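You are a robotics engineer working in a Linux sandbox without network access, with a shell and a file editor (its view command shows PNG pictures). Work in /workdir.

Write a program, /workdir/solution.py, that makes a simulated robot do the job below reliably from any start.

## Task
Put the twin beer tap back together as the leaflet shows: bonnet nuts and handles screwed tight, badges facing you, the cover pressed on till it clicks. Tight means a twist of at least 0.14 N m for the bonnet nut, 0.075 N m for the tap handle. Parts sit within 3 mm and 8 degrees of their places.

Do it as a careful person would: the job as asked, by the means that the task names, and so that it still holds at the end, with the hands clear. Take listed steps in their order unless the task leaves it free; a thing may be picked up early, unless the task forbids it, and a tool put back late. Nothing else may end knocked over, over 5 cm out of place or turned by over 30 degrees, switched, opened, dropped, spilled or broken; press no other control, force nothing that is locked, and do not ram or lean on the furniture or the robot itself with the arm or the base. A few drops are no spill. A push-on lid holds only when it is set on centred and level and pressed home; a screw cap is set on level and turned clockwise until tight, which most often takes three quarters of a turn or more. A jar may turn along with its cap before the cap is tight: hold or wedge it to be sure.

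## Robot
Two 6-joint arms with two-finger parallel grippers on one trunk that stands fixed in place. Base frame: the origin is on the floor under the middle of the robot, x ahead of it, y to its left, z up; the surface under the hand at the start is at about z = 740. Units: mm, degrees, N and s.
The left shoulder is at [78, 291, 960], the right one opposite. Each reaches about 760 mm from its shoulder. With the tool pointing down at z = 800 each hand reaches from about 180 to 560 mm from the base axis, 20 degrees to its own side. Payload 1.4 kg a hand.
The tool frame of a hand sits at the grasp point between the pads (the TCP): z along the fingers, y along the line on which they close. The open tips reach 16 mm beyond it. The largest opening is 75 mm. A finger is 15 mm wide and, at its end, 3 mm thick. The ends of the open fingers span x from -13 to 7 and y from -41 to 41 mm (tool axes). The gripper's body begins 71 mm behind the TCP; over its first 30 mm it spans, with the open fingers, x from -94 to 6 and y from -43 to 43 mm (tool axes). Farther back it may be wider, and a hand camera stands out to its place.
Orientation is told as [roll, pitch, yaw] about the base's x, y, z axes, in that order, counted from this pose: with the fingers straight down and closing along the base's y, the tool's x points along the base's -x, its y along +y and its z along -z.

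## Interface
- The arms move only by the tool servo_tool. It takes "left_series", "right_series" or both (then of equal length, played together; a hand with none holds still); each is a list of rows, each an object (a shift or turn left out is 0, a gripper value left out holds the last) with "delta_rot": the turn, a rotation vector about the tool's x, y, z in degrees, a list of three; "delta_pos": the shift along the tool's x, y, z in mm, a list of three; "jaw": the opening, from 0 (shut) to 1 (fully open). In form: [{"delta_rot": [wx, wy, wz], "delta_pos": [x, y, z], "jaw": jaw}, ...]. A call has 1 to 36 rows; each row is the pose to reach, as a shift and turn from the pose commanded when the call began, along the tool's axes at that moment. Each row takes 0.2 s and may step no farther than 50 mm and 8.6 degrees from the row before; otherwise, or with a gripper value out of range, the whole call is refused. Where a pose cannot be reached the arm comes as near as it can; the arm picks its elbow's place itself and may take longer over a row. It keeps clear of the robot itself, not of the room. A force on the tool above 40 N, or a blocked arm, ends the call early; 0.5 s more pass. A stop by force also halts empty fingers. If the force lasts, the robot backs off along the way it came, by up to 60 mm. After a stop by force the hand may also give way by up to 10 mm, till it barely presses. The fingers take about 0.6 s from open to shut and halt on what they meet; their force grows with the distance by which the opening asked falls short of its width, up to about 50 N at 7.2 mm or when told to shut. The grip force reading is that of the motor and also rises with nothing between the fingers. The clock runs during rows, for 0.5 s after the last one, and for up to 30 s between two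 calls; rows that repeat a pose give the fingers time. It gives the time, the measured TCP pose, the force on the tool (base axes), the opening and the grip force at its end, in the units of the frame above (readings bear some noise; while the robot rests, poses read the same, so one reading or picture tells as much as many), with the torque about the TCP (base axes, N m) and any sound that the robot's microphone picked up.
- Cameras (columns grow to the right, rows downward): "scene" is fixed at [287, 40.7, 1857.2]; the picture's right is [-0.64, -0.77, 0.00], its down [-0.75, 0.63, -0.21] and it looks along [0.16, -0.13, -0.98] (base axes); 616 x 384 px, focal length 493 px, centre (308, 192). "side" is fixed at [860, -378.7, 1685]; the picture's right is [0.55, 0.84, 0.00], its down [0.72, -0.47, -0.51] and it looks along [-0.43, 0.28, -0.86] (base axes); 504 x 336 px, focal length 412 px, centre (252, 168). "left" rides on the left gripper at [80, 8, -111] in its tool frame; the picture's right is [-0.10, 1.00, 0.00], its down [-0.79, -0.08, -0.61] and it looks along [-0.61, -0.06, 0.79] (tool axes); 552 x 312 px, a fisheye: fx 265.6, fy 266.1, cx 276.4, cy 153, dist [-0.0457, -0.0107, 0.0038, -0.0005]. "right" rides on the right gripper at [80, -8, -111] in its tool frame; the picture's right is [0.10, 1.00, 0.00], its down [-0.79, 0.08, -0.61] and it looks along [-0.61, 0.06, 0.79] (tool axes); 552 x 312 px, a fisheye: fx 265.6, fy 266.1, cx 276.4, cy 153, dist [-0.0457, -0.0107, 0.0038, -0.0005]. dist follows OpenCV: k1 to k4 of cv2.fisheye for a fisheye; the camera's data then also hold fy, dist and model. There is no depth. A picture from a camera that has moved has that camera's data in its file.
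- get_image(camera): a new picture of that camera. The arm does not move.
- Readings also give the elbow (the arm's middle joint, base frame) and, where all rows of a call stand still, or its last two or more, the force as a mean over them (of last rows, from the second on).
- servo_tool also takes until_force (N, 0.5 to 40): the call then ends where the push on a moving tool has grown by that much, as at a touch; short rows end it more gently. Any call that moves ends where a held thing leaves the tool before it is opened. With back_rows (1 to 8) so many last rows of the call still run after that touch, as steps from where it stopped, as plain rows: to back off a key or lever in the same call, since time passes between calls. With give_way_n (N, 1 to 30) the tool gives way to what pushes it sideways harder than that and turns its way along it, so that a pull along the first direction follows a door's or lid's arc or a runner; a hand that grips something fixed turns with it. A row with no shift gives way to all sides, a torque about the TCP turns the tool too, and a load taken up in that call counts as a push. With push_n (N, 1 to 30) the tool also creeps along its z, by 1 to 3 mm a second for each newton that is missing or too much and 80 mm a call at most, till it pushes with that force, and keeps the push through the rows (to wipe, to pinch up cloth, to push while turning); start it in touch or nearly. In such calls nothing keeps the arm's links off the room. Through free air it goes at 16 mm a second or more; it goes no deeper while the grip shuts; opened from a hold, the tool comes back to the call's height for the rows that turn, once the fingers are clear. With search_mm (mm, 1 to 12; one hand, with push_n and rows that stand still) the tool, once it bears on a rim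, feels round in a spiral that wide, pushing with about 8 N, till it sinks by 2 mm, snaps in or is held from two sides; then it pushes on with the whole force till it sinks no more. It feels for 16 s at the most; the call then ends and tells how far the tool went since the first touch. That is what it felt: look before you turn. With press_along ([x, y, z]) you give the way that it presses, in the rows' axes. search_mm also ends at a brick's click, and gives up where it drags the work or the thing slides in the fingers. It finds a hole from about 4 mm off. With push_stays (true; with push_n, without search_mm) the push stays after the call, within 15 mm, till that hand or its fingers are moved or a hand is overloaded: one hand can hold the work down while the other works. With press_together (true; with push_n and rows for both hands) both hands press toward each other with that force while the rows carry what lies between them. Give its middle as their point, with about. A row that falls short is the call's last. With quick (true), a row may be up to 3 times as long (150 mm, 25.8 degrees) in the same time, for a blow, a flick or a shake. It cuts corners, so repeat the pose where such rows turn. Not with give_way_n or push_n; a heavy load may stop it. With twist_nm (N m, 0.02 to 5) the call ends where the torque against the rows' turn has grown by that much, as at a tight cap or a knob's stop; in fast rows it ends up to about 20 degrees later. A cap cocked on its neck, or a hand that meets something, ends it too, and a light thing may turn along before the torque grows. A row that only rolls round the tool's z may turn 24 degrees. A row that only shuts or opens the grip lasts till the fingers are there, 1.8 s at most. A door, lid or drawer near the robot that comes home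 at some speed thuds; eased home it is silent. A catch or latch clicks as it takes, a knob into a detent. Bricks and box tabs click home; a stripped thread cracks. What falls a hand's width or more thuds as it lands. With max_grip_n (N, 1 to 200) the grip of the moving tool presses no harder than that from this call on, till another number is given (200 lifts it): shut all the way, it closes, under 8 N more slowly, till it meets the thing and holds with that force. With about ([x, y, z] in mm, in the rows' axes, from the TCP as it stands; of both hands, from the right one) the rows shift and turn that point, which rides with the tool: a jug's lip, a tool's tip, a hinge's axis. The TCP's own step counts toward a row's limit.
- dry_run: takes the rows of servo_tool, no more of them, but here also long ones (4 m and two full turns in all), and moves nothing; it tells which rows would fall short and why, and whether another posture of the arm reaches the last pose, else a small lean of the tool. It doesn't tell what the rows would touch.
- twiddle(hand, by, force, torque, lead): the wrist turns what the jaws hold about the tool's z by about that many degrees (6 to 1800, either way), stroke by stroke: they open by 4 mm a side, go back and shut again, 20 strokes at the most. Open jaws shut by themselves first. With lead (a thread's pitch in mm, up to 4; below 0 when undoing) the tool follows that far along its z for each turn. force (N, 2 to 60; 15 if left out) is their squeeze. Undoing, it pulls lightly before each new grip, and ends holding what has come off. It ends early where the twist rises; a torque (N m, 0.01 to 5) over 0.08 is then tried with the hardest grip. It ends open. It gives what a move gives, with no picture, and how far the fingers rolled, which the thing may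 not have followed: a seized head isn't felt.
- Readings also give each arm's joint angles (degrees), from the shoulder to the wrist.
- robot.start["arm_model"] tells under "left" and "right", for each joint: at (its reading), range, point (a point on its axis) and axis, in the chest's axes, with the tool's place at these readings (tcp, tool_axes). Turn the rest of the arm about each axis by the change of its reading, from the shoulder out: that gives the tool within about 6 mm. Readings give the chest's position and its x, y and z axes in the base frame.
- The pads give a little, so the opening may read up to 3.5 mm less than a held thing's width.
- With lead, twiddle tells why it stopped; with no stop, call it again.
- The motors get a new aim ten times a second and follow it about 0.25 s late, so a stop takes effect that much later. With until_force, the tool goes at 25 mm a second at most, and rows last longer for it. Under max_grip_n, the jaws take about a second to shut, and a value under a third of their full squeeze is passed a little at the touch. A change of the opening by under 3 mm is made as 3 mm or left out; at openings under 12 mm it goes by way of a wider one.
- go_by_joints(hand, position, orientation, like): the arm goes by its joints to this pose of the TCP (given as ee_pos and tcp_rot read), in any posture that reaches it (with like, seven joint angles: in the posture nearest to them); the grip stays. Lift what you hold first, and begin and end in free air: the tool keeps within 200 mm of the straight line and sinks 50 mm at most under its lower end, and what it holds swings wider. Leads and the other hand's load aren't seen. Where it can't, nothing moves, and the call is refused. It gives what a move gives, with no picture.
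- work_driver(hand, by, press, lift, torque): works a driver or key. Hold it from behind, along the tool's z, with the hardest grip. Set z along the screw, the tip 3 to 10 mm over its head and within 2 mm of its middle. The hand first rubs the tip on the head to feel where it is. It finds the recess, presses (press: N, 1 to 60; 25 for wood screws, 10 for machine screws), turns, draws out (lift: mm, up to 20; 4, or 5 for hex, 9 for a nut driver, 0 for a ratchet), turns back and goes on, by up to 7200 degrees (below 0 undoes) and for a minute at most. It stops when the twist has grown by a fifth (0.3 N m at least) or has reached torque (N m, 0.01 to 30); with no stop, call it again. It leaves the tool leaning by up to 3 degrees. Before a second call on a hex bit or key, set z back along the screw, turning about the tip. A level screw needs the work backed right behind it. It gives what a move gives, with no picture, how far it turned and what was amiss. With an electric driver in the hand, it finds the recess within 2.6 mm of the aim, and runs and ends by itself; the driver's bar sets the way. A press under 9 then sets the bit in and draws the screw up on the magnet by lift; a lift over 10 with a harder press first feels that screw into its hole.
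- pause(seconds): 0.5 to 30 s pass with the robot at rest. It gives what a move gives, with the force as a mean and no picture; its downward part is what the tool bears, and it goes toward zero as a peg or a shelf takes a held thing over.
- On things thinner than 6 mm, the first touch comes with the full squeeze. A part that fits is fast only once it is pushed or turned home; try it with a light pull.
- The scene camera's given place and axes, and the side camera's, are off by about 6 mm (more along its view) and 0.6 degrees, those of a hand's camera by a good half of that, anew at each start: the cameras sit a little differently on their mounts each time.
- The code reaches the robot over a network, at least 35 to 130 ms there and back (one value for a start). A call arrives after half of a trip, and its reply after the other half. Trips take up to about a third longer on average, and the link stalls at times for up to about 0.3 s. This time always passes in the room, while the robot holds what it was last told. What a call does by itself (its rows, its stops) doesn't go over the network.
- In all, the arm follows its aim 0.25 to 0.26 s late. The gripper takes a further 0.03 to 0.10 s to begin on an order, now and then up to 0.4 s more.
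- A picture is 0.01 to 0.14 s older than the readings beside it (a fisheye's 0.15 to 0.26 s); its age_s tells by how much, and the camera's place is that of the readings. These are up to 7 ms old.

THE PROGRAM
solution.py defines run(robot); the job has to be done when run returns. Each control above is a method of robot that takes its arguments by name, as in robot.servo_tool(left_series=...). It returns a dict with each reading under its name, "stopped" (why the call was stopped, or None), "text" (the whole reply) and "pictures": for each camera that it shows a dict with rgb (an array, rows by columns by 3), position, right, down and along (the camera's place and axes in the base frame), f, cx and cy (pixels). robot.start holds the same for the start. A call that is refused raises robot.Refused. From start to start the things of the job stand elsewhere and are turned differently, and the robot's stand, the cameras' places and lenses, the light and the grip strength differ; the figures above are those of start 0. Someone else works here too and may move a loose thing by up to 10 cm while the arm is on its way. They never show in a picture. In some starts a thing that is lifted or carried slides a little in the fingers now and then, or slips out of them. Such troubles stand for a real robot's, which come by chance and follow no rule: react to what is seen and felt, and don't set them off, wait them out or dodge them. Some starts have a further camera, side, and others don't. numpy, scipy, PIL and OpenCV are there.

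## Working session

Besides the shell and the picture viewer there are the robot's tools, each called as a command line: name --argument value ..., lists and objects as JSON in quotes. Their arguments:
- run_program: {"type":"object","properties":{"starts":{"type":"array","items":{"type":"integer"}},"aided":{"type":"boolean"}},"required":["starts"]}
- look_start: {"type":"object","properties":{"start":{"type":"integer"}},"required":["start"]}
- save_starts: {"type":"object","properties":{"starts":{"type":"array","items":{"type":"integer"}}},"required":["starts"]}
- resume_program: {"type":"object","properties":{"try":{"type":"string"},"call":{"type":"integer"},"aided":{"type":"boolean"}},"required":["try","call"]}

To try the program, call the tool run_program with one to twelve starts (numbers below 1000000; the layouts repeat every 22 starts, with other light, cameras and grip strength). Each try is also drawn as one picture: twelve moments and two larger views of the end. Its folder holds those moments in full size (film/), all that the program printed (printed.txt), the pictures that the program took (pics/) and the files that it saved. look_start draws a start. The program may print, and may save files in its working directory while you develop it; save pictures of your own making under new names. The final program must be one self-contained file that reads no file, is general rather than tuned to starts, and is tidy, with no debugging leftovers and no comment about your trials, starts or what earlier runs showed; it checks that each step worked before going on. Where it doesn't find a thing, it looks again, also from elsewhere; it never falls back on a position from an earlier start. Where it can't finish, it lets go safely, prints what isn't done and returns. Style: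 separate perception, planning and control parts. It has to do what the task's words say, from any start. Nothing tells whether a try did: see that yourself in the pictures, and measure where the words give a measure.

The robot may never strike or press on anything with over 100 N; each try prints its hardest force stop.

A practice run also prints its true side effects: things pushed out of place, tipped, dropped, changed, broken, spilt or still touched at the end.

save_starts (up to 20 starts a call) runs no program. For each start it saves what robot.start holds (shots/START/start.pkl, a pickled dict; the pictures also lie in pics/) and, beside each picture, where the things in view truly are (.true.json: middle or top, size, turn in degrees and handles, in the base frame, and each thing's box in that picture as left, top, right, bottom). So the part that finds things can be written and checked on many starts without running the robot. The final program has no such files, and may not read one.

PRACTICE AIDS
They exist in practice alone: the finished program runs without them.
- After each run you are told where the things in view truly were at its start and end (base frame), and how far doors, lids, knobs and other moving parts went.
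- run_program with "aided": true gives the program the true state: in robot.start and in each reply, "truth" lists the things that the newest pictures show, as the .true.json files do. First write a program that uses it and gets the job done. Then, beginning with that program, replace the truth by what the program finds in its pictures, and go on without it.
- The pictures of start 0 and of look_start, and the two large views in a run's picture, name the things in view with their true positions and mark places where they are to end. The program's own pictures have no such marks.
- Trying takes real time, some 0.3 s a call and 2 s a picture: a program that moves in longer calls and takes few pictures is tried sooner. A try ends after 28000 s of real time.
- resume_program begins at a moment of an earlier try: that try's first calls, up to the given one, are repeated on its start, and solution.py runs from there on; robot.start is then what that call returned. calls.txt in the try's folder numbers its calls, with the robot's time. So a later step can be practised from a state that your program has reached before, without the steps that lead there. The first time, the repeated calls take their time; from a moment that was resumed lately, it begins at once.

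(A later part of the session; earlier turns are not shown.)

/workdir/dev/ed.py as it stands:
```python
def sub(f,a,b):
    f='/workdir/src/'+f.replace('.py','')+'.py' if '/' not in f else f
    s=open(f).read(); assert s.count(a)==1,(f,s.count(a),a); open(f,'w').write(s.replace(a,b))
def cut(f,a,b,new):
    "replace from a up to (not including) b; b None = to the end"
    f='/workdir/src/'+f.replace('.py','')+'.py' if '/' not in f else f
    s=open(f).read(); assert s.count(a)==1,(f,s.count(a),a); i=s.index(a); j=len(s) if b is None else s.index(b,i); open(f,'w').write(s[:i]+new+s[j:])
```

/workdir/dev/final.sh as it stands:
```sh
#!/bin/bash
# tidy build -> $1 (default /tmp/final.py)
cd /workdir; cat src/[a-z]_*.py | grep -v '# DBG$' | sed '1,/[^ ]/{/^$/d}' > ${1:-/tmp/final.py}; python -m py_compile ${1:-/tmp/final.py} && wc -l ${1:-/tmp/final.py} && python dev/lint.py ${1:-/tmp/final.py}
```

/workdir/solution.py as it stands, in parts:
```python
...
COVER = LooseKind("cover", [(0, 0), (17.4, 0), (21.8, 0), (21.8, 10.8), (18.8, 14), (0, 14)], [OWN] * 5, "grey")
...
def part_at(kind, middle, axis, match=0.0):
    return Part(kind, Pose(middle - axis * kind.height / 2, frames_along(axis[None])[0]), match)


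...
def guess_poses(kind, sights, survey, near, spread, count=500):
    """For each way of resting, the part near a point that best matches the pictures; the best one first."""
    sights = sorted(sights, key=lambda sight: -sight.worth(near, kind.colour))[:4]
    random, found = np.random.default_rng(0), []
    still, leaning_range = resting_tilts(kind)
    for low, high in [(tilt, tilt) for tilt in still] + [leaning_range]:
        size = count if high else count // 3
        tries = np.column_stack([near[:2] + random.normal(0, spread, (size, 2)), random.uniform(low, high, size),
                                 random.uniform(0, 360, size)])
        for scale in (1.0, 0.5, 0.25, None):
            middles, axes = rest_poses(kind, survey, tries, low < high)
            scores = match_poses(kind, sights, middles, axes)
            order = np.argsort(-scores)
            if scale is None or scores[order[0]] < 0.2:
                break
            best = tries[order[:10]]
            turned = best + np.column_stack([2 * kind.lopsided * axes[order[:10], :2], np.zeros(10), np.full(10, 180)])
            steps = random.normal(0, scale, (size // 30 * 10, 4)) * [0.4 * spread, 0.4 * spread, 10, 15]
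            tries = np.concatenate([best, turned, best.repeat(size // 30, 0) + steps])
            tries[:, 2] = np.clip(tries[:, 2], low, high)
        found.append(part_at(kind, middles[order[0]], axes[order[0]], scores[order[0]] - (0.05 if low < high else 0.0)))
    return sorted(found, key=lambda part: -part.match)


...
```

run_program --starts '[141,142,143,144,145,146,147,150]' --aided true

```text
start 141: the program ran to its end; ended at 70 s after 50 calls; force stops 0; side effects: none; picture: runs/106_start141/film.png
truly, at the start (base frame, mm): seat ring middle [361.0, 114.0, 756.0], turned -138.0 degrees; ball lever middle [456.0, 220.0, 788.0], turned -85.0 degrees; friction ring middle [472.0, 282.0, 754.0], turned 9.0 degrees; beer badge middle [462.0, 146.0, 783.0], turned -85.0 degrees; seat ring middle [391.0, -152.0, 746.0], turned 114.0 degrees; ball lever middle [537.0, -275.0, 788.0], turned -90.0 degrees; friction ring middle [653.0, -230.0, 744.0], turned 69.0 degrees; water badge middle [537.0, -200.0, 783.0], turned -90.0 degrees; bonnet nut middle [544.0, 221.0, 757.0], turned 155.0 degrees; tap handle middle [332.0, 355.0, 755.0], turned 43.0 degrees; bonnet nut middle [653.0, -327.0, 757.0], turned 28.0 degrees; tap handle middle [369.0, -221.0, 751.0], turned -159.0 degrees; manifold cover middle [385.0, 41.0, 747.0], turned -131.0 degrees; parts board middle [416.0, 217.0, 759.0], turned -85.0 degrees; parts board middle [497.0, -275.0, 759.0], turned -90.0 degrees
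truly, at the end (base frame, mm): seat ring middle [361.0, 114.0, 756.0], turned -138.0 degrees; ball lever middle [456.0, 220.0, 788.0], turned -85.0 degrees; friction ring middle [472.0, 282.0, 754.0], turned 9.0 degrees; beer badge middle [462.0, 146.0, 783.0], turned -85.0 degrees; seat ring middle [391.0, -152.0, 746.0], turned 114.0 degrees; ball lever middle [537.0, -275.0, 788.0], turned -90.0 degrees; friction ring middle [653.0, -230.0, 744.0], turned 69.0 degrees; water badge middle [537.0, -200.0, 783.0], turned -90.0 degrees; bonnet nut middle [544.0, 221.0, 757.0], turned 155.0 degrees; tap handle middle [332.0, 355.0, 755.0], turned 43.0 degrees; bonnet nut middle [653.0, -327.0, 757.0], turned 28.0 degrees; tap handle middle [369.0, -221.0, 751.0], turned -159.0 degrees; manifold cover middle [385.0, 41.0, 747.0], turned -131.0 degrees; parts board middle [416.0, 217.0, 759.0], turned -85.0 degrees; parts board middle [497.0, -275.0, 759.0], turned -90.0 degrees

start 142: the program ran to its end; ended at 74 s after 54 calls; force stops 0; side effects: none; picture: runs/106_start142/film.png
truly, at the start (base frame, mm): seat ring middle [511.0, 61.0, 749.0], turned 62.0 degrees; ball lever middle [626.0, 319.0, 788.0], turned -76.0 degrees; friction ring middle [413.0, 117.0, 744.0], turned 10.0 degrees; beer badge middle [644.0, 246.0, 783.0], turned -76.0 degrees; seat ring middle [459.0, 12.0, 746.0], turned -42.0 degrees; ball lever middle [440.0, -208.0, 788.0], turned -101.0 degrees; friction ring middle [680.0, -336.0, 744.0], turned -27.0 degrees; water badge middle [454.0, -134.0, 783.0], turned -101.0 degrees; bonnet nut middle [320.0, 362.0, 757.0], turned 176.0 degrees; tap handle middle [565.0, 324.0, 761.0], turned 149.0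 degrees; bonnet nut middle [518.0, -439.0, 757.0], turned 35.0 degrees; tap handle middle [423.0, -35.0, 751.0], turned -108.0 degrees; manifold cover middle [282.0, 79.0, 747.0], turned -115.0 degrees; parts board middle [401.0, -200.0, 759.0], turned -101.0 degrees; parts board middle [587.0, 309.0, 759.0], turned -76.0 degrees
truly, at the end (base frame, mm): seat ring middle [511.0, 61.0, 749.0], turned 62.0 degrees; ball lever middle [626.0, 319.0, 788.0], turned -76.0 degrees; friction ring middle [413.0, 117.0, 744.0], turned 10.0 degrees; beer badge middle [644.0, 246.0, 783.0], turned -76.0 degrees; seat ring middle [459.0, 12.0, 746.0], turned -42.0 degrees; ball lever middle [440.0, -208.0, 788.0], turned -101.0 degrees; friction ring middle [680.0, -336.0, 744.0], turned -27.0 degrees; water badge middle [454.0, -134.0, 783.0], turned -101.0 degrees; bonnet nut middle [320.0, 362.0, 757.0], turned 176.0 degrees; tap handle middle [565.0, 324.0, 761.0], turned 149.0 degrees; bonnet nut middle [518.0, -439.0, 757.0], turned 35.0 degrees; tap handle middle [423.0, -35.0, 751.0], turned -108.0 degrees; manifold cover middle [282.0, 79.0, 747.0], turned -115.0 degrees; parts board middle [401.0, -200.0, 759.0], turned -101.0 degrees; parts board middle [587.0, 309.0, 759.0], turned -76.0 degrees

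start 143: the program ran to its end; ended at 70 s after 50 calls; force stops 0; side effects: none; picture: runs/106_start143/film.png
truly, at the start (base frame, mm): seat ring middle [284.0, 123.0, 746.0], turned 57.0 degrees; ball lever middle [520.0, 224.0, 788.0], turned -113.0 degrees; friction ring middle [481.0, -63.0, 750.0], turned -75.0 degrees; beer badge middle [490.0, 155.0, 783.0], turned -113.0 degrees; seat ring middle [432.0, -215.0, 756.0], turned 17.0 degrees; ball lever middle [498.0, -330.0, 788.0], turned -92.0 degrees; friction ring middle [350.0, -132.0, 744.0], turned -11.0 degrees; water badge middle [501.0, -256.0, 783.0], turned -92.0 degrees; bonnet nut middle [578.0, 62.0, 761.0], turned -40.0 degrees; tap handle middle [450.0, 287.0, 760.0], turned 164.0 degrees; bonnet nut middle [224.0, -95.0, 757.0], turned 89.0 degrees; tap handle middle [314.0, -381.0, 751.0], turned -178.0 degrees; manifold cover middle [367.0, -37.0, 747.0], turned 62.0 degrees; parts board middle [483.0, 239.0, 759.0], turned -113.0 degrees; parts board middle [458.0, -329.0, 759.0], turned -92.0 degrees
truly, at the end (base frame, mm): seat ring middle [284.0, 123.0, 746.0], turned 57.0 degrees; ball lever middle [520.0, 224.0, 788.0], turned -113.0 degrees; friction ring middle [481.0, -63.0, 750.0], turned -75.0 degrees; beer badge middle [490.0, 155.0, 783.0], turned -113.0 degrees; seat ring middle [432.0, -215.0, 756.0], turned 17.0 degrees; ball lever middle [498.0, -330.0, 788.0], turned -92.0 degrees; friction ring middle [350.0, -132.0, 744.0], turned -11.0 degrees; water badge middle [501.0, -256.0, 783.0], turned -92.0 degrees; bonnet nut middle [578.0, 62.0, 761.0], turned -40.0 degrees; tap handle middle [450.0, 287.0, 760.0], turned 164.0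 degrees; bonnet nut middle [224.0, -95.0, 757.0], turned 89.0 degrees; tap handle middle [314.0, -381.0, 751.0], turned -178.0 degrees; manifold cover middle [367.0, -37.0, 747.0], turned 62.0 degrees; parts board middle [458.0, -329.0, 759.0], turned -92.0 degrees; parts board middle [483.0, 239.0, 759.0], turned -113.0 degrees; leaflet middle [762.0, -139.0, 873.0], turned -83.0 degrees

start 144: the program ran to its end; ended at 76 s after 54 calls; force stops 0; side effects: none; picture: runs/106_start144/film.png
truly, at the start (base frame, mm): seat ring middle [691.0, 63.0, 746.0], turned -140.0 degrees; ball lever middle [495.0, 139.0, 788.0], turned -81.0 degrees; friction ring middle [413.0, -58.0, 744.0], turned -104.0 degrees; beer badge middle [506.0, 65.0, 783.0], turned -81.0 degrees; seat ring middle [428.0, -544.0, 749.0], turned -180.0 degrees; ball lever middle [526.0, -403.0, 788.0], turned -86.0 degrees; friction ring middle [398.0, -257.0, 744.0], turned 126.0 degrees; water badge middle [522.0, -329.0, 783.0], turned -86.0 degrees; bonnet nut middle [607.0, 162.0, 757.0], turned -152.0 degrees; tap handle middle [408.0, 315.0, 751.0], turned -92.0 degrees; bonnet nut middle [650.0, -355.0, 757.0], turned -103.0 degrees; tap handle middle [621.0, -471.0, 751.0], turned -168.0 degrees; manifold cover middle [292.0, -425.0, 747.0], turned 84.0 degrees; parts board middle [487.0, -406.0, 759.0], turned -86.0 degrees; parts board middle [455.0, 133.0, 759.0], turned -81.0 degrees
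truly, at the end (base frame, mm): seat ring middle [691.0, 63.0, 746.0], turned -140.0 degrees; ball lever middle [495.0, 139.0, 788.0], turned -81.0 degrees; friction ring middle [413.0, -58.0, 744.0], turned -104.0 degrees; beer badge middle [506.0, 65.0, 783.0], turned -81.0 degrees; seat ring middle [428.0, -544.0, 749.0], turned -180.0 degrees; ball lever middle [526.0, -403.0, 788.0], turned -86.0 degrees; friction ring middle [398.0, -257.0, 744.0], turned 126.0 degrees; water badge middle [522.0, -329.0, 783.0], turned -86.0 degrees; bonnet nut middle [607.0, 162.0, 757.0], turned -152.0 degrees; tap handle middle [408.0, 315.0, 751.0], turned -92.0 degrees; bonnet nut middle [650.0, -355.0, 757.0], turned -103.0 degrees; tap handle middle [621.0, -471.0, 751.0], turned -168.0 degrees; manifold cover middle [292.0, -425.0, 747.0], turned 84.0 degrees; parts board middle [487.0, -406.0, 759.0], turned -86.0 degrees; parts board middle [455.0, 133.0, 759.0], turned -81.0 degrees

start 145: the program ran to its end; ended at 79 s after 58 calls; force stops 0; side effects: none; picture: runs/106_start145/film.png
truly, at the start (base frame, mm): seat ring middle [482.0, -32.0, 746.0], turned 126.0 degrees; ball lever middle [544.0, 125.0, 788.0], turned -113.0 degrees; friction ring middle [351.0, -187.0, 744.0], turned 137.0 degrees; beer badge middle [514.0, 56.0, 783.0], turned -113.0 degrees; seat ring middle [437.0, -134.0, 746.0], turned 143.0 degrees; ball lever middle [537.0, -425.0, 788.0], turned -90.0 degrees; friction ring middle [437.0, -354.0, 754.0], turned 66.0 degrees; water badge middle [537.0, -350.0, 783.0], turned -90.0 degrees; bonnet nut middle [362.0, 87.0, 756.0], turned 65.0 degrees; tap handle middle [575.0, 69.0, 758.0], turned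 -69.0 degrees; bonnet nut middle [610.0, -527.0, 757.0], turned 54.0 degrees; tap handle middle [309.0, -219.0, 751.0], turned 69.0 degrees; manifold cover middle [333.0, -315.0, 747.0], turned 33.0 degrees; parts board middle [507.0, 140.0, 759.0], turned -113.0 degrees; parts board middle [497.0, -425.0, 759.0], turned -90.0 degrees
truly, at the end (base frame, mm): seat ring middle [482.0, -32.0, 746.0], turned 126.0 degrees; ball lever middle [544.0, 125.0, 788.0], turned -113.0 degrees; friction ring middle [351.0, -187.0, 744.0], turned 137.0 degrees; beer badge middle [514.0, 56.0, 783.0], turned -113.0 degrees; seat ring middle [437.0, -134.0, 746.0], turned 143.0 degrees; ball lever middle [537.0, -425.0, 788.0], turned -90.0 degrees; friction ring middle [437.0, -354.0, 754.0], turned 66.0 degrees; water badge middle [537.0, -350.0, 783.0], turned -90.0 degrees; bonnet nut middle [362.0, 87.0, 756.0], turned 65.0 degrees; tap handle middle [575.0, 69.0, 758.0], turned -69.0 degrees; bonnet nut middle [610.0, -527.0, 757.0], turned 54.0 degrees; tap handle middle [309.0, -219.0, 751.0], turned 69.0 degrees; manifold cover middle [333.0, -315.0, 747.0], turned 33.0 degrees; parts board middle [497.0, -425.0, 759.0], turned -90.0 degrees; parts board middle [507.0, 140.0, 759.0], turned -113.0 degrees

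start 146: the program ran to its end; ended at 73 s after 50 calls; force stops 0; side effects: none; picture: runs/106_start146/film.png
truly, at the start (base frame, mm): seat ring middle [431.0, 256.0, 750.0], turned -150.0 degrees; ball lever middle [466.0, 127.0, 788.0], turned -96.0 degrees; friction ring middle [545.0, 161.0, 744.0], turned -12.0 degrees; beer badge middle [458.0, 53.0, 783.0], turned -96.0 degrees; seat ring middle [320.0, -161.0, 746.0], turned 142.0 degrees; ball lever middle [487.0, -425.0, 788.0], turned -90.0 degrees; friction ring middle [550.0, -350.0, 744.0], turned 7.0 degrees; water badge middle [487.0, -350.0, 783.0], turned -90.0 degrees; bonnet nut middle [404.0, 292.0, 757.0], turned 10.0 degrees; tap handle middle [297.0, -1.0, 751.0], turned -10.0 degrees; bonnet nut middle [316.0, -259.0, 757.0], turned -87.0 degrees; tap handle middle [377.0, -507.0, 760.0], turned 82.0 degrees; manifold cover middle [231.0, -374.0, 747.0], turned 6.0 degrees; parts board middle [426.0, 132.0, 759.0], turned -96.0 degrees; parts board middle [447.0, -425.0, 759.0], turned -90.0 degrees
truly, at the end (base frame, mm): seat ring middle [431.0, 256.0, 750.0], turned -150.0 degrees; ball lever middle [466.0, 127.0, 788.0], turned -96.0 degrees; friction ring middle [545.0, 161.0, 744.0], turned -12.0 degrees; beer badge middle [458.0, 53.0, 783.0], turned -96.0 degrees; seat ring middle [320.0, -161.0, 746.0], turned 142.0 degrees; ball lever middle [487.0, -425.0, 788.0], turned -90.0 degrees; friction ring middle [550.0, -350.0, 744.0], turned 7.0 degrees; water badge middle [487.0, -350.0, 783.0], turned -90.0 degrees; bonnet nut middle [404.0, 292.0, 757.0], turned 10.0 degrees; tap handle middle [297.0, -1.0, 751.0], turned -10.0 degrees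; bonnet nut middle [316.0, -259.0, 757.0], turned -87.0 degrees; tap handle middle [377.0, -507.0, 760.0], turned 82.0 degrees; manifold cover middle [231.0, -374.0, 747.0], turned 6.0 degrees; parts board middle [447.0, -425.0, 759.0], turned -90.0 degrees; parts board middle [426.0, 132.0, 759.0], turned -96.0 degrees

start 147: the program ran to its end; ended at 76 s after 54 calls; force stops 0; side effects: none; picture: runs/106_start147/film.png
truly, at the start (base frame, mm): seat ring middle [434.0, 162.0, 746.0], turned 79.0 degrees; ball lever middle [537.0, 305.0, 788.0], turned -90.0 degrees; friction ring middle [499.0, 41.0, 744.0], turned 21.0 degrees; beer badge middle [537.0, 230.0, 783.0], turned -90.0 degrees; seat ring middle [330.0, -381.0, 746.0], turned 20.0 degrees; ball lever middle [620.0, -244.0, 788.0], turned -72.0 degrees; friction ring middle [555.0, -161.0, 754.0], turned 125.0 degrees; water badge middle [596.0, -173.0, 783.0], turned -72.0 degrees; bonnet nut middle [333.0, 343.0, 757.0], turned -1.0 degrees; tap handle middle [543.0, 175.0, 750.0], turned 84.0 degrees; bonnet nut middle [314.0, -101.0, 757.0], turned -14.0 degrees; tap handle middle [575.0, -212.0, 761.0], turned 6.0 degrees; manifold cover middle [412.0, 54.0, 747.0], turned -57.0 degrees; parts board middle [497.0, 305.0, 759.0], turned -90.0 degrees; parts board middle [582.0, -257.0, 759.0], turned -72.0 degrees
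truly, at the end (base frame, mm): seat ring middle [434.0, 162.0, 746.0], turned 79.0 degrees; ball lever middle [537.0, 305.0, 788.0], turned -90.0 degrees; friction ring middle [499.0, 41.0, 744.0], turned 21.0 degrees; beer badge middle [537.0, 230.0, 783.0], turned -90.0 degrees; seat ring middle [330.0, -381.0, 746.0], turned 20.0 degrees; ball lever middle [620.0, -244.0, 788.0], turned -72.0 degrees; friction ring middle [555.0, -161.0, 754.0], turned 125.0 degrees; water badge middle [596.0, -173.0, 783.0], turned -72.0 degrees; bonnet nut middle [333.0, 343.0, 757.0], turned -1.0 degrees; tap handle middle [543.0, 175.0, 750.0], turned 84.0 degrees; bonnet nut middle [314.0, -101.0, 757.0], turned -14.0 degrees; tap handle middle [575.0, -212.0, 761.0], turned 6.0 degrees; manifold cover middle [412.0, 54.0, 747.0], turned -57.0 degrees; parts board middle [497.0, 305.0, 759.0], turned -90.0 degrees; parts board middle [582.0, -257.0, 759.0], turned -72.0 degrees; leaflet middle [829.0, 79.0, 873.0], turned -97.0 degrees

start 150: the program ran to its end; ended at 73 s after 50 calls; force stops 0; side effects: none; picture: runs/106_start150/film.png
truly, at the start (base frame, mm): seat ring middle [364.0, 112.0, 746.0], turned -4.0 degrees; ball lever middle [540.0, 143.0, 788.0], turned -82.0 degrees; friction ring middle [490.0, 10.0, 750.0], turned -169.0 degrees; beer badge middle [551.0, 69.0, 783.0], turned -82.0 degrees; seat ring middle [443.0, -195.0, 746.0], turned 146.0 degrees; ball lever middle [471.0, -399.0, 788.0], turned -61.0 degrees; friction ring middle [570.0, -217.0, 750.0], turned 154.0 degrees; water badge middle [435.0, -333.0, 783.0], turned -61.0 degrees; bonnet nut middle [429.0, -128.0, 757.0], turned -6.0 degrees;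 tap handle middle [393.0, 341.0, 751.0], turned 108.0 degrees; bonnet nut middle [393.0, -371.0, 767.0], turned 133.0 degrees; tap handle middle [479.0, -282.0, 750.0], turned 68.0 degrees; manifold cover middle [292.0, -123.0, 747.0], turned -56.0 degrees; parts board middle [500.0, 138.0, 759.0], turned -82.0 degrees; parts board middle [436.0, -418.0, 759.0], turned -61.0 degrees
truly, at the end (base frame, mm): seat ring middle [364.0, 112.0, 746.0], turned -4.0 degrees; ball lever middle [540.0, 143.0, 788.0], turned -82.0 degrees; friction ring middle [490.0, 10.0, 750.0], turned -169.0 degrees; beer badge middle [551.0, 69.0, 783.0], turned -82.0 degrees; seat ring middle [443.0, -195.0, 746.0], turned 146.0 degrees; ball lever middle [471.0, -399.0, 788.0], turned -61.0 degrees; friction ring middle [570.0, -217.0, 750.0], turned 154.0 degrees; water badge middle [435.0, -333.0, 783.0], turned -61.0 degrees; bonnet nut middle [429.0, -128.0, 757.0], turned -6.0 degrees; tap handle middle [393.0, 341.0, 751.0], turned 108.0 degrees; bonnet nut middle [393.0, -371.0, 767.0], turned 133.0 degrees; tap handle middle [479.0, -282.0, 750.0], turned 68.0 degrees; manifold cover middle [292.0, -123.0, 747.0], turned -56.0 degrees; parts board middle [436.0, -418.0, 759.0], turned -61.0 degrees; parts board middle [500.0, 138.0, 759.0], turned -82.0 degrees
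```

```bash
cd /workdir; for s in 141 142 143 144 145 146 147 150; do echo "== $s"; grep -h "^measure cover\|^Route" runs/106_start$s/log.txt | cut -c1-150; o=$(ls -d runs/10[34]_start$s | tail -1); grep -h -m1 "^stock" runs/106_start$s/log.txt | grep -o "('cove[^)]*)" | tr '\n' ' '; echo; grep -h -m1 "^stock" $o/log.txt | grep -o "('cove[^)]*)"| tr '\n' ' '; echo; done; sed -n 107,130p src/q_cell.py
```

```text
== 141
measure cover [(0, -168, 0.77, 0.77), (0, -147, 0.77, 0.77), (180, 132, 0.77, 0.65), (90, 157, 0.66, 0.43)]
Route fit 1.28
('cove', 388, 42, 747, 0.79) 
('cove', 389, 43, 747, 0.78) 
== 142
measure cover [(0, 73, 0.82, 0.77), (0, 34, 0.83, 0.77), (179, 155, 0.83, 0.65), (90, 154, 0.64, 0.41)]
Route fit 1.53
('cove', 525, 60, 761, 0.69) ('cove', 286, 80, 752, 0.74) 
('cove', 288, 79, 747, 0.74) 
== 143
measure cover [(0, -146, 0.8, 0.74), (180, -135, 0.78, 0.62), (18, -124, 0.75, 0.59), (92, 37, 0.76, 0.36)]
Route fit 0.93
('cove', 359, -36, 747, 0.66) ('cove', 572, 56, 761, 0.62) ('cove', 322, -381, 761, 0.58) 
('cove', 357, -35, 747, 0.79) 
== 144
measure cover [(0, 128, 0.83, 0.75), (0, 33, 0.83, 0.75), (179, 154, 0.84, 0.67), (89, 163, 0.78, 0.49)]
Route fit 1.4
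('cove', 282, -431, 747, 0.76) ('cove', 412, 308, 761, 0.56) 
('cove', 283, -431, 747, 0.77) 
== 145
measure cover [(0, 169, 0.8, 0.78), (0, 127, 0.81, 0.78), (180, -160, 0.79, 0.66), (93, -11, 0.66, 0.31)]
Route fit 1.34
('cove', 364, 85, 761, 0.67) ('cove', 331, -316, 753, 0.77) 
('cove', 331, -316, 752, 0.77) ('cove', 366, 79, 758, 0.59) 
== 146
measure cover [(0, 22, 0.89, 0.62), (180, -180, 0.91, 0.56), (3, -4, 0.88, 0.65), (90, -104, 0.68, 0.4)]
Route fit 1.95
('cove', 406, 291, 758, 0.67) ('cove', 229, -376, 747, 0.76) 
('cove', 403, 290, 758, 0.65) ('cove', 228, -377, 756, 0.76) 
== 147
measure cover [(0, 69, 0.8, 0.77), (0, 52, 0.8, 0.77), (179, -109, 0.81, 0.67), (89, -46, 0.64, 0.46)]
Route fit 1.25
('cove', 404, 57, 747, 0.72) ('cove', 548, -214, 771, 0.62) ('cove', 547, 171, 761, 0.58) 
('cove', 405, 56, 747, 0.71) 
== 150
measure cover [(0, -22, 0.79, 0.73), (0, 0, 0.79, 0.73), (180, -161, 0.76, 0.61), (92, 28, 0.75, 0.35)]
Route fit 0.93
('cove', 292, -122, 747, 0.73) ('cove', 493, -284, 761, 0.61) ('cove', 460, -265, 761, 0.6) ('cove', 375, 338, 761, 0.57) 
('cove', 295, -121, 747, 0.73) 
    def look_round(self):
        """Finds the tap, calibrates the arms that can reach it, and then finds the boards exactly."""
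        survey = self.survey
        self.find_tap()
        survey.find_others(self.pictures)
        self.stock_boards()
        for arm in self.arms.values():
            if norm((survey.pose("tap")((NECK_X, 0, 0)) - shoulder(arm.side))[:2]) < 740:
                self.calibrate(arm)
        if not self.usable:
            raise Trouble("neither hand's camera could be matched with the tap")
        blind = [side for side in SIDES if self.arms[side] not in self.usable]
        self.pictures = [picture for picture in self.pictures if picture.name not in blind]
        for picture in self.pictures:
            survey.place(picture)
        survey.find_others([picture for k, picture in enumerate(self.pictures) if k % 2 or picture.name not in SIDES])
        for picture in self.pictures:
            survey.improve(picture, survey.known)
        for picture in self.pictures:
            survey.place(picture)
        self.stock_boards()
        self.take_stock(self.pictures, LOOSE_KINDS)
        self.pictures = []
```

```bash
cd /workdir; cat > /tmp/e.py <<'EOF'
from ed import *
sub('e_parts','''        found.append(part_at(kind, middles[order[0]], axes[order[0]], scores[order[0]] - (0.05 if low < high else 0.0)))''','''        oddness = 0.05 if low < high else 0.15 if kind is COVER and low else 0.0
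        found.append(part_at(kind, middles[order[0]], axes[order[0]], scores[order[0]] - oddness))''')
EOF
dev/py /tmp/e.py; dev/final.sh /workdir/solution.py; cp solution.py dev/final_v3.py; diff dev/final_v2.py dev/final_v3.py; head -33 solution.py; grep -n -i "dbg\|print(\|open(\|pickle\|trial\|start [0-9]" solution.py
```

```text
3019 /workdir/solution.py
unused globals []
unused attributes []
unknown attributes ['Refused', 'as_rotvec', 'equations', 'from_matrix', 'get_image', 'pause', 'servo_tool', 'start']
unused local edges ['_eye']
long lines []
424c424
< COVER = LooseKind("cover", [(0, 0), (21.8, 0), (21.8, 10.8), (18.8, 14), (0, 14)], [OWN] * 4, "grey")
---
> COVER = LooseKind("cover", [(0, 0), (17.4, 0), (21.8, 0), (21.8, 10.8), (18.8, 14), (0, 14)], [OWN] * 5, "grey")
1343,1345c1343
<     if kind is COVER:
<         return [0.0], (8, 35)
<     return [0.0, 90.0], (10, 75 if kind.height < 20 else 110)
---
>     return [0.0, 90.0], (8, 35) if kind is COVER else (10, 75 if kind.height < 20 else 110)
1368c1366,1367
<         found.append(part_at(kind, middles[order[0]], axes[order[0]], scores[order[0]] - (0.05 if low < high else 0.0)))
---
>         oddness = 0.05 if low < high else 0.15 if kind is COVER and low else 0.0
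>         found.append(part_at(kind, middles[order[0]], axes[order[0]], scores[order[0]] - oddness))
1439c1438
<     oddness = (0.0 if still else 0.03 if fitted.propped(blockers) else 0.09) + 0.04 * (fitted.tilt > 105)
---
>     oddness = (0.0 if still else 0.03 if fitted.propped(blockers) else 0.09) + 0.04 * (fitted.tilt > 105 and kind is not COVER)
1447c1446
<     if kind is NUT:
---
>     if kind in (NUT, COVER):
1660c1659,1661
<     height, pinch = {COVER: 9.3, SEAT_RING: 11, FRICTION_RING: 8.3, NUT: 21}[kind], DEEP_PINCH if kind is NUT else TIP_PINCH
---
>     if kind is COVER:
>         return [Grasp(9.3 if abs(lean) < 105 else 4.7, leaning(0, lean), 2 * kind.radius, abs(lean) / 60) for lean in leans]
>     height, pinch = {SEAT_RING: 11, FRICTION_RING: 8.3, NUT: 21}[kind], DEEP_PINCH if kind is NUT else TIP_PINCH
2006,2007c2007,2008
<     standing = Part(kind, Pose(spot))
<     return [standing] * (kind is not HANDLE) + lying * (kind is not COVER) + [standing.flipped()] * (part.tilt > 135)
---
>     standing, upside_down = Part(kind, Pose(spot)), part.tilt > 135
>     return [standing] * (kind is not HANDLE) + lying * (kind is not COVER or upside_down) + [standing.flipped()] * upside_down
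"""Puts the twin beer tap back together, in the order of its leaflet.
The cover goes on first; then, for both taps, the seat ring, the lever, the friction ring, the bonnet nut, the handle and
the badge.

Perception fits edge models of the tap, the boards and the parts to the pictures. One filter, the Survey, holds their poses
together with the errors of the cameras' mounts and of the arms' readings.
Planning chooses hands, grasps and free ways, and the moves that make an awkwardly lying part fit to be taken.
Control carries each part to its seat, looks whether it sits there, and presses it on or screws it tight.

Lengths are in millimetres, angles in degrees, forces in newtons and torques in newton metres.
"""

import itertools
import math
from contextlib import suppress
from copy import copy
from functools import cached_property, lru_cache

import cv2
import numpy as np
from scipy.sparse.csgraph import dijkstra
from scipy.spatial import ConvexHull
from scipy.spatial.transform import Rotation

# ----------------------------------------------------------------------------
# Geometry: frames, the arms' kinematics, solids
# ----------------------------------------------------------------------------

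EX, EY, UP = np.eye(3)
TOOL_DOWN = np.diag([-1.0, 1.0, -1.0])
SIDES = ("left", "right")


3010:        print("Stopped: %s." % trouble)
3012:        print("Not done: %s." % ", ".join(open_steps))
3019:            print("The %s hand could not be parked: %s." % (arm.side, trouble))
```

run_program --starts '[156,157,158,159,160,161,162,163]'

```text
start 156: the program ran to its end; ended at 1326 s after 746 calls; force stops 0; side effects: none; picture: runs/107_start156/film.png
truly, at the start (base frame, mm): seat ring middle [296.0, -50.0, 746.0], turned -62.0 degrees; ball lever middle [599.0, 245.0, 788.0], turned -95.0 degrees; friction ring middle [359.0, 289.0, 744.0], turned -177.0 degrees; beer badge middle [592.0, 170.0, 783.0], turned -95.0 degrees; seat ring middle [327.0, 49.0, 746.0], turned 167.0 degrees; ball lever middle [464.0, -308.0, 788.0], turned -104.0 degrees; friction ring middle [401.0, 109.0, 744.0], turned -117.0 degrees; water badge middle [482.0, -236.0, 783.0], turned -104.0 degrees; bonnet nut middle [406.0, 371.0, 757.0], turned -97.0 degrees; tap handle middle [500.0, 196.0, 761.0], turned -106.0 degrees; bonnet nut middle [327.0, -313.0, 762.0], turned 86.0 degrees; tap handle middle [610.0, -159.0, 751.0], turned 173.0 degrees; manifold cover middle [392.0, -22.0, 747.0], turned 158.0 degrees; parts board middle [559.0, 248.0, 759.0], turned -95.0 degrees; parts board middle [425.0, -299.0, 759.0], turned -104.0 degrees
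truly, at the end (base frame, mm): seat ring middle [457.0, -80.0, 839.0], turned -90.0 degrees; ball lever middle [457.0, 60.0, 855.0], turned -92.0 degrees; beer badge middle [532.0, 59.0, 861.0], turned -89.0 degrees; seat ring middle [457.0, 60.0, 839.0], turned 179.0 degrees; ball lever middle [457.0, -81.0, 855.0], turned -90.0 degrees; water badge middle [532.0, -80.0, 861.0], turned -91.0 degrees; bonnet nut middle [457.0, 60.0, 849.0], turned -137.0 degrees; tap handle middle [457.0, 60.0, 922.0], turned 130.0 degrees; bonnet nut middle [457.0, -80.0, 849.0], turned 177.0 degrees; tap handle middle [457.0, -81.0, 922.0], turned -85.0 degrees; manifold cover middle [532.0, -10.0, 843.0], turned 168.0 degrees; parts board middle [425.0, -299.0, 759.0], turned -104.0 degrees; parts board middle [559.0, 248.0, 759.0], turned -95.0 degrees

start 157: the program ran to its end; ended at 1501 s after 847 calls; force stops 1, the hardest at 40 N; side effects: none; picture: runs/107_start157/film.png
truly, at the start (base frame, mm): seat ring middle [608.0, 162.0, 746.0], turned 105.0 degrees; ball lever middle [498.0, 266.0, 788.0], turned -91.0 degrees; friction ring middle [347.0, 169.0, 744.0], turned 82.0 degrees; beer badge middle [496.0, 192.0, 783.0], turned -91.0 degrees; seat ring middle [327.0, 22.0, 746.0], turned 138.0 degrees; ball lever middle [417.0, -335.0, 788.0], turned -115.0 degrees; friction ring middle [586.0, -77.0, 744.0], turned 100.0 degrees; water badge middle [449.0, -267.0, 783.0], turned -115.0 degrees; bonnet nut middle [365.0, 105.0, 757.0], turned 31.0 degrees; tap handle middle [303.0, 207.0, 751.0], turned -25.0 degrees; bonnet nut middle [407.0, -107.0, 757.0], turned -2.0 degrees; tap handle middle [301.0, -265.0, 756.0],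 turned -140.0 degrees; manifold cover middle [262.0, -85.0, 747.0], turned -165.0 degrees; parts board middle [381.0, -317.0, 759.0], turned -115.0 degrees; parts board middle [458.0, 267.0, 759.0], turned -91.0 degrees
truly, at the end (base frame, mm): ball lever middle [456.0, 60.0, 855.0], turned -91.0 degrees; friction ring middle [457.0, 60.0, 858.0], turned 42.0 degrees; beer badge middle [530.0, 59.0, 861.0], turned -90.0 degrees; ball lever middle [457.0, -80.0, 855.0], turned -92.0 degrees; friction ring middle [457.0, -80.0, 858.0], turned 105.0 degrees; water badge middle [532.0, -80.0, 861.0], turned -91.0 degrees; bonnet nut middle [457.0, 60.0, 849.0], turned 151.0 degrees; tap handle middle [456.0, 60.0, 922.0], turned -140.0 degrees; bonnet nut middle [457.0, -80.0, 849.0], turned -14.0 degrees; tap handle middle [457.0, -80.0, 922.0], turned 133.0 degrees; manifold cover middle [532.0, -10.0, 843.0], turned -103.0 degrees; parts board middle [381.0, -317.0, 759.0], turned -115.0 degrees; parts board middle [458.0, 267.0, 759.0], turned -91.0 degrees

start 158: the program ran to its end; ended at 268 s after 180 calls; force stops 0; side effects: none; picture: runs/107_start158/film.png
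truly, at the start (base frame, mm): seat ring middle [249.0, 481.0, 756.0], turned -26.0 degrees; ball lever middle [297.0, 541.0, 788.0], turned -77.0 degrees; friction ring middle [189.0, 243.0, 744.0], turned -117.0 degrees; beer badge middle [313.0, 468.0, 783.0], turned -77.0 degrees; seat ring middle [561.0, 73.0, 746.0], turned 150.0 degrees; ball lever middle [691.0, 216.0, 788.0], turned -52.0 degrees; friction ring middle [366.0, 258.0, 744.0], turned -81.0 degrees; water badge middle [645.0, 275.0, 783.0], turned -52.0 degrees; bonnet nut middle [222.0, 611.0, 767.0], turned -99.0 degrees; tap handle middle [363.0, 447.0, 751.0], turned -25.0 degrees; bonnet nut middle [581.0, 274.0, 767.0], turned -59.0 degrees; tap handle middle [511.0, 41.0, 751.0], turned -101.0 degrees; manifold cover middle [392.0, 182.0, 747.0], turned -54.0 degrees; parts board middle [257.0, 532.0, 759.0], turned -77.0 degrees
truly, at the end (base frame, mm): seat ring middle [387.0, 401.0, 842.0], turned -76.0 degrees; ball lever middle [314.0, 402.0, 748.0], turned -108.0 degrees; friction ring middle [189.0, 243.0, 744.0], turned -117.0 degrees; beer badge middle [313.0, 468.0, 783.0], turned -77.0 degrees; seat ring middle [486.0, 302.0, 839.0], turned 175.0 degrees; ball lever middle [691.0, 216.0, 788.0], turned -52.0 degrees; friction ring middle [366.0, 258.0, 744.0], turned -81.0 degrees; water badge middle [645.0, 275.0, 783.0], turned -52.0 degrees; bonnet nut middle [222.0, 611.0, 767.0], turned -99.0 degrees; tap handle middle [363.0, 447.0, 751.0], turned -27.0 degrees; bonnet nut middle [581.0, 274.0, 767.0], turned -59.0 degrees; tap handle middle [511.0, 41.0, 751.0], turned -101.0 degrees; manifold cover middle [489.0, 404.0, 843.0], turned -19.0 degrees; parts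 board middle [257.0, 532.0, 759.0], turned -77.0 degrees
Stopped: the ball lever has fallen.
Not done: left ball lever, right ball lever, left friction ring, right friction ring, left bonnet nut, right bonnet nut, left handle, right handle, left badge, right badge.

start 159: the program ran to its end; ended at 1417 s after 852 calls; force stops 0; side effects: none; picture: runs/107_start159/film.png
truly, at the start (base frame, mm): seat ring middle [346.0, -180.0, 746.0], turned -101.0 degrees; ball lever middle [575.0, 172.0, 788.0], turned -73.0 degrees; friction ring middle [643.0, 62.0, 749.0], turned -100.0 degrees; beer badge middle [597.0, 100.0, 783.0], turned -73.0 degrees; seat ring middle [524.0, -241.0, 746.0], turned -74.0 degrees; ball lever middle [403.0, -386.0, 788.0], turned -64.0 degrees; friction ring middle [636.0, -259.0, 744.0], turned -69.0 degrees; water badge middle [370.0, -318.0, 783.0], turned -64.0 degrees; bonnet nut middle [340.0, -40.0, 757.0], turned -28.0 degrees; tap handle middle [469.0, 293.0, 751.0], turned 108.0 degrees; bonnet nut middle [401.0, -495.0, 767.0], turned -153.0 degrees; tap handle middle [569.0, -233.0, 756.0], turned -78.0 degrees; manifold cover middle [423.0, -132.0, 747.0], turned 10.0 degrees; parts board middle [367.0, -403.0, 759.0], turned -64.0 degrees
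truly, at the end (base frame, mm): ball lever middle [457.0, -41.0, 855.0], turned -91.0 degrees; friction ring middle [458.0, -40.0, 858.0], turned -99.0 degrees; beer badge middle [532.0, -41.0, 861.0], turned -90.0 degrees; ball lever middle [458.0, -180.0, 855.0], turned -91.0 degrees; friction ring middle [458.0, -180.0, 858.0], turned 58.0 degrees; water badge middle [532.0, -180.0, 861.0], turned -90.0 degrees; bonnet nut middle [457.0, -40.0, 849.0], turned -48.0 degrees; tap handle middle [457.0, -41.0, 922.0], turned 28.0 degrees; bonnet nut middle [457.0, -180.0, 849.0], turned -104.0 degrees; tap handle middle [458.0, -180.0, 922.0], turned -87.0 degrees; manifold cover middle [532.0, -110.0, 843.0], turned 49.0 degrees; parts board middle [367.0, -403.0, 759.0], turned -64.0 degrees; parts board middle [536.0, 160.0, 759.0], turned -73.0 degrees

start 160: the program ran to its end; ended at 1517 s after 916 calls; force stops 0; side effects: none; picture: runs/107_start160/film.png
truly, at the start (base frame, mm): seat ring middle [456.0, 319.0, 756.0], turned 29.0 degrees; ball lever middle [463.0, 233.0, 788.0], turned -63.0 degrees; friction ring middle [384.0, -11.0, 744.0], turned 25.0 degrees; beer badge middle [497.0, 167.0, 783.0], turned -63.0 degrees; seat ring middle [436.0, -456.0, 746.0], turned 15.0 degrees; ball lever middle [587.0, -325.0, 788.0], turned -90.0 degrees; friction ring middle [473.0, -79.0, 744.0], turned 169.0 degrees; water badge middle [587.0, -250.0, 783.0], turned -90.0 degrees; bonnet nut middle [528.0, -33.0, 757.0], turned 47.0 degrees; tap handle middle [465.0, 132.0, 760.0], turned 98.0 degrees; bonnet nut middle [513.0, -179.0, 756.0], turned -8.0 degrees; tap handle middle [675.0, -304.0, 751.0], turned -157.0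 degrees; manifold cover middle [364.0, -214.0, 747.0], turned -128.0 degrees; parts board middle [427.0, 215.0, 759.0], turned -63.0 degrees; parts board middle [547.0, -325.0, 759.0], turned -90.0 degrees
truly, at the end (base frame, mm): seat ring middle [557.0, 10.0, 839.0], turned 0.0 degrees; ball lever middle [556.0, 10.0, 855.0], turned -90.0 degrees; friction ring middle [557.0, 10.0, 858.0], turned 30.0 degrees; beer badge middle [630.0, 9.0, 861.0], turned -90.0 degrees; seat ring middle [557.0, -130.0, 839.0], turned 58.0 degrees; ball lever middle [556.0, -131.0, 855.0], turned -91.0 degrees; friction ring middle [557.0, -130.0, 858.0], turned 167.0 degrees; water badge middle [631.0, -130.0, 861.0], turned -92.0 degrees; bonnet nut middle [557.0, 10.0, 849.0], turned 47.0 degrees; tap handle middle [556.0, 10.0, 922.0], turned 128.0 degrees; bonnet nut middle [557.0, -130.0, 849.0], turned 163.0 degrees; tap handle middle [556.0, -131.0, 922.0], turned -157.0 degrees; manifold cover middle [632.0, -60.0, 843.0], turned -149.0 degrees; parts board middle [427.0, 215.0, 759.0], turned -63.0 degrees; parts board middle [547.0, -324.0, 759.0], turned -90.0 degrees

start 161: the program ran to its end; ended at 2327 s after 1430 calls; force stops 30, the hardest at 48 N; side effects: none; picture: runs/107_start161/film.png
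truly, at the start (base frame, mm): seat ring middle [303.0, 132.0, 746.0], turned 115.0 degrees; ball lever middle [523.0, 123.0, 788.0], turned -96.0 degrees; friction ring middle [716.0, 6.0, 744.0], turned 164.0 degrees; beer badge middle [514.0, 49.0, 783.0], turned -96.0 degrees; seat ring middle [325.0, -523.0, 746.0], turned -125.0 degrees; ball lever middle [537.0, -425.0, 788.0], turned -90.0 degrees; friction ring middle [618.0, -358.0, 744.0], turned 148.0 degrees; water badge middle [537.0, -350.0, 783.0], turned -90.0 degrees; bonnet nut middle [509.0, 185.0, 767.0], turned -128.0 degrees; tap handle middle [629.0, 82.0, 751.0], turned 76.0 degrees; bonnet nut middle [681.0, -534.0, 757.0], turned -133.0 degrees; tap handle middle [371.0, -435.0, 751.0], turned 30.0 degrees; manifold cover middle [454.0, -194.0, 747.0], turned 18.0 degrees; parts board middle [497.0, -425.0, 759.0], turned -90.0 degrees; parts board middle [483.0, 128.0, 759.0], turned -96.0 degrees
truly, at the end (base frame, mm): ball lever middle [506.0, -91.0, 855.0], turned -90.0 degrees; beer badge middle [583.0, -90.0, 861.0], turned -90.0 degrees; ball lever middle [507.0, -231.0, 855.0], turned -91.0 degrees; water badge middle [582.0, -230.0, 861.0], turned -89.0 degrees; bonnet nut middle [507.0, -90.0, 849.0], turned -127.0 degrees; tap handle middle [507.0, -231.0, 922.0], turned -121.0 degrees; bonnet nut middle [507.0, -230.0, 849.0], turned -152.0 degrees; tap handle middle [506.0, -91.0, 922.0], turned 158.0 degrees; manifold cover middle [582.0, -160.0, 843.0], turned 1.0 degrees; parts board middle [497.0, -425.0, 759.0], turned -90.0 degrees; parts board middle [483.0, 128.0, 759.0], turned -96.0 degrees

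start 162: the program ran to its end; ended at 1522 s after 845 calls; force stops 0; side effects: none; picture: runs/107_start162/film.png
truly, at the start (base frame, mm): seat ring middle [625.0, 151.0, 746.0], turned -167.0 degrees; ball lever middle [485.0, 177.0, 788.0], turned -87.0 degrees; friction ring middle [413.0, -122.0, 744.0], turned 148.0 degrees; beer badge middle [488.0, 102.0, 783.0], turned -87.0 degrees; seat ring middle [565.0, -363.0, 746.0], turned 26.0 degrees; ball lever middle [464.0, -388.0, 788.0], turned -90.0 degrees; friction ring middle [561.0, -283.0, 744.0], turned -113.0 degrees; water badge middle [464.0, -313.0, 783.0], turned -90.0 degrees; bonnet nut middle [309.0, 24.0, 757.0], turned -73.0 degrees; tap handle middle [301.0, 126.0, 751.0], turned -71.0 degrees; bonnet nut middle [216.0, -329.0, 757.0], turned 118.0 degrees; tap handle middle [276.0, -166.0, 751.0], turned -64.0 degrees; manifold cover middle [262.0, -225.0, 747.0], turned 79.0 degrees; parts board middle [445.0, 175.0, 759.0], turned -87.0 degrees; parts board middle [424.0, -388.0, 759.0], turned -90.0 degrees
truly, at the end (base frame, mm): ball lever middle [457.0, -40.0, 855.0], turned -91.0 degrees; friction ring middle [456.0, -41.0, 858.0], turned 158.0 degrees; beer badge middle [532.0, -41.0, 861.0], turned -90.0 degrees; ball lever middle [457.0, -180.0, 855.0], turned -92.0 degrees; friction ring middle [457.0, -179.0, 858.0], turned -91.0 degrees; water badge middle [532.0, -181.0, 861.0], turned -91.0 degrees; bonnet nut middle [457.0, -40.0, 849.0], turned -114.0 degrees; tap handle middle [457.0, -40.0, 922.0], turned 69.0 degrees; bonnet nut middle [457.0, -180.0, 849.0], turned -126.0 degrees; tap handle middle [457.0, -180.0, 922.0],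 turned -162.0 degrees; manifold cover middle [532.0, -110.0, 843.0], turned 29.0 degrees; parts board middle [424.0, -388.0, 759.0], turned -90.0 degrees; parts board middle [445.0, 175.0, 759.0], turned -87.0 degrees

start 163: the program ran to its end; ended at 1425 s after 824 calls; force stops 0; side effects: none; picture: runs/107_start163/film.png
truly, at the start (base frame, mm): seat ring middle [361.0, 114.0, 756.0], turned -138.0 degrees; ball lever middle [456.0, 221.0, 788.0], turned -85.0 degrees; friction ring middle [472.0, 282.0, 754.0], turned 9.0 degrees; beer badge middle [462.0, 146.0, 783.0], turned -85.0 degrees; seat ring middle [391.0, -152.0, 746.0], turned 114.0 degrees; ball lever middle [537.0, -275.0, 788.0], turned -90.0 degrees; friction ring middle [654.0, -229.0, 744.0], turned 69.0 degrees; water badge middle [537.0, -200.0, 783.0], turned -90.0 degrees; bonnet nut middle [544.0, 221.0, 757.0], turned 155.0 degrees; tap handle middle [332.0, 355.0, 755.0], turned 43.0 degrees; bonnet nut middle [653.0, -327.0, 757.0], turned 28.0 degrees; tap handle middle [369.0, -221.0, 751.0], turned -159.0 degrees; manifold cover middle [385.0, 41.0, 747.0], turned -131.0 degrees; parts board middle [497.0, -275.0, 759.0], turned -90.0 degrees; parts board middle [416.0, 217.0, 759.0], turned -85.0 degrees
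truly, at the end (base frame, mm): seat ring middle [507.0, 60.0, 839.0], turned -150.0 degrees; ball lever middle [506.0, 61.0, 855.0], turned -91.0 degrees; friction ring middle [506.0, 61.0, 858.0], turned -25.0 degrees; beer badge middle [582.0, 60.0, 861.0], turned -90.0 degrees; seat ring middle [507.0, -80.0, 839.0], turned 119.0 degrees; ball lever middle [506.0, -81.0, 855.0], turned -91.0 degrees; friction ring middle [507.0, -81.0, 858.0], turned 78.0 degrees; water badge middle [583.0, -80.0, 861.0], turned -90.0 degrees; bonnet nut middle [507.0, 60.0, 849.0], turned 127.0 degrees; tap handle middle [506.0, 61.0, 922.0], turned -98.0 degrees; bonnet nut middle [507.0, -80.0, 849.0], turned 47.0 degrees; tap handle middle [506.0, -81.0, 922.0], turned -150.0 degrees; manifold cover middle [582.0, -10.0, 843.0], turned -152.0 degrees; parts board middle [416.0, 217.0, 759.0], turned -85.0 degrees; parts board middle [497.0, -275.0, 759.0], turned -90.0 degrees
```

```bash
cd /workdir; tail -32 runs/107_start158/calls.txt | tr '\n' ';'; ls runs/107_start158/pics | grep png | tail -22 | tr '\n' ' '; ls runs/107_start158 runs/107_start161; cat runs/107_start161/printed.txt; grep -v "servo_tool$\|get_image$" runs/107_start161/calls.txt | head
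```

```text
149 219.1 s servo_tool;150 219.2 s get_image;151 220.8 s servo_tool;152 220.8 s get_image;153 222.3 s servo_tool;154 223.2 s servo_tool;155 224.4 s servo_tool;156 225.6 s servo_tool;157 227.2 s servo_tool;158 227.2 s get_image;159 230.7 s servo_tool;160 230.7 s get_image;161 232.4 s servo_tool;162 233.4 s servo_tool;163 234.4 s servo_tool;164 234.4 s get_image;165 242.3 s servo_tool;166 242.3 s get_image;167 248.4 s servo_tool;168 248.4 s get_image;169 254.5 s servo_tool;170 254.6 s get_image;171 256.5 s servo_tool;172 258.1 s servo_tool;173 258.1 s get_image;174 260.1 s servo_tool;175 260.1 s get_image;176 262.4 s servo_tool;177 262.5 s get_image;178 264.6 s servo_tool;179 266.0 s servo_tool;180 268.2 s servo_tool;144_left.png 147_left.png 150_left.png 153_left.png 156_left.png 158_left.png 160_left.png 164_left.png 166_left.png 169_left.png 171_left.png 175_left.png 177_left.png 183_left.png 186_left.png 190_left.png 192_left.png 195_left.png 197_left.png 200_left.png 202_left.png 205_left.png runs/107_start158:
calls.txt
film
film.png
pics
printed.txt
solution.py

runs/107_start161:
calls.txt
film
film.png
pics
printed.txt
solution.py
23 20.0 s pause
27 23.6 s pause
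31 28.2 s pause
99 136.2 s pause
187 264.4 s pause
196 277.9 s pause
200 284.0 s pause
204 291.4 s pause
208 298.7 s pause
213 303.4 s pause
```

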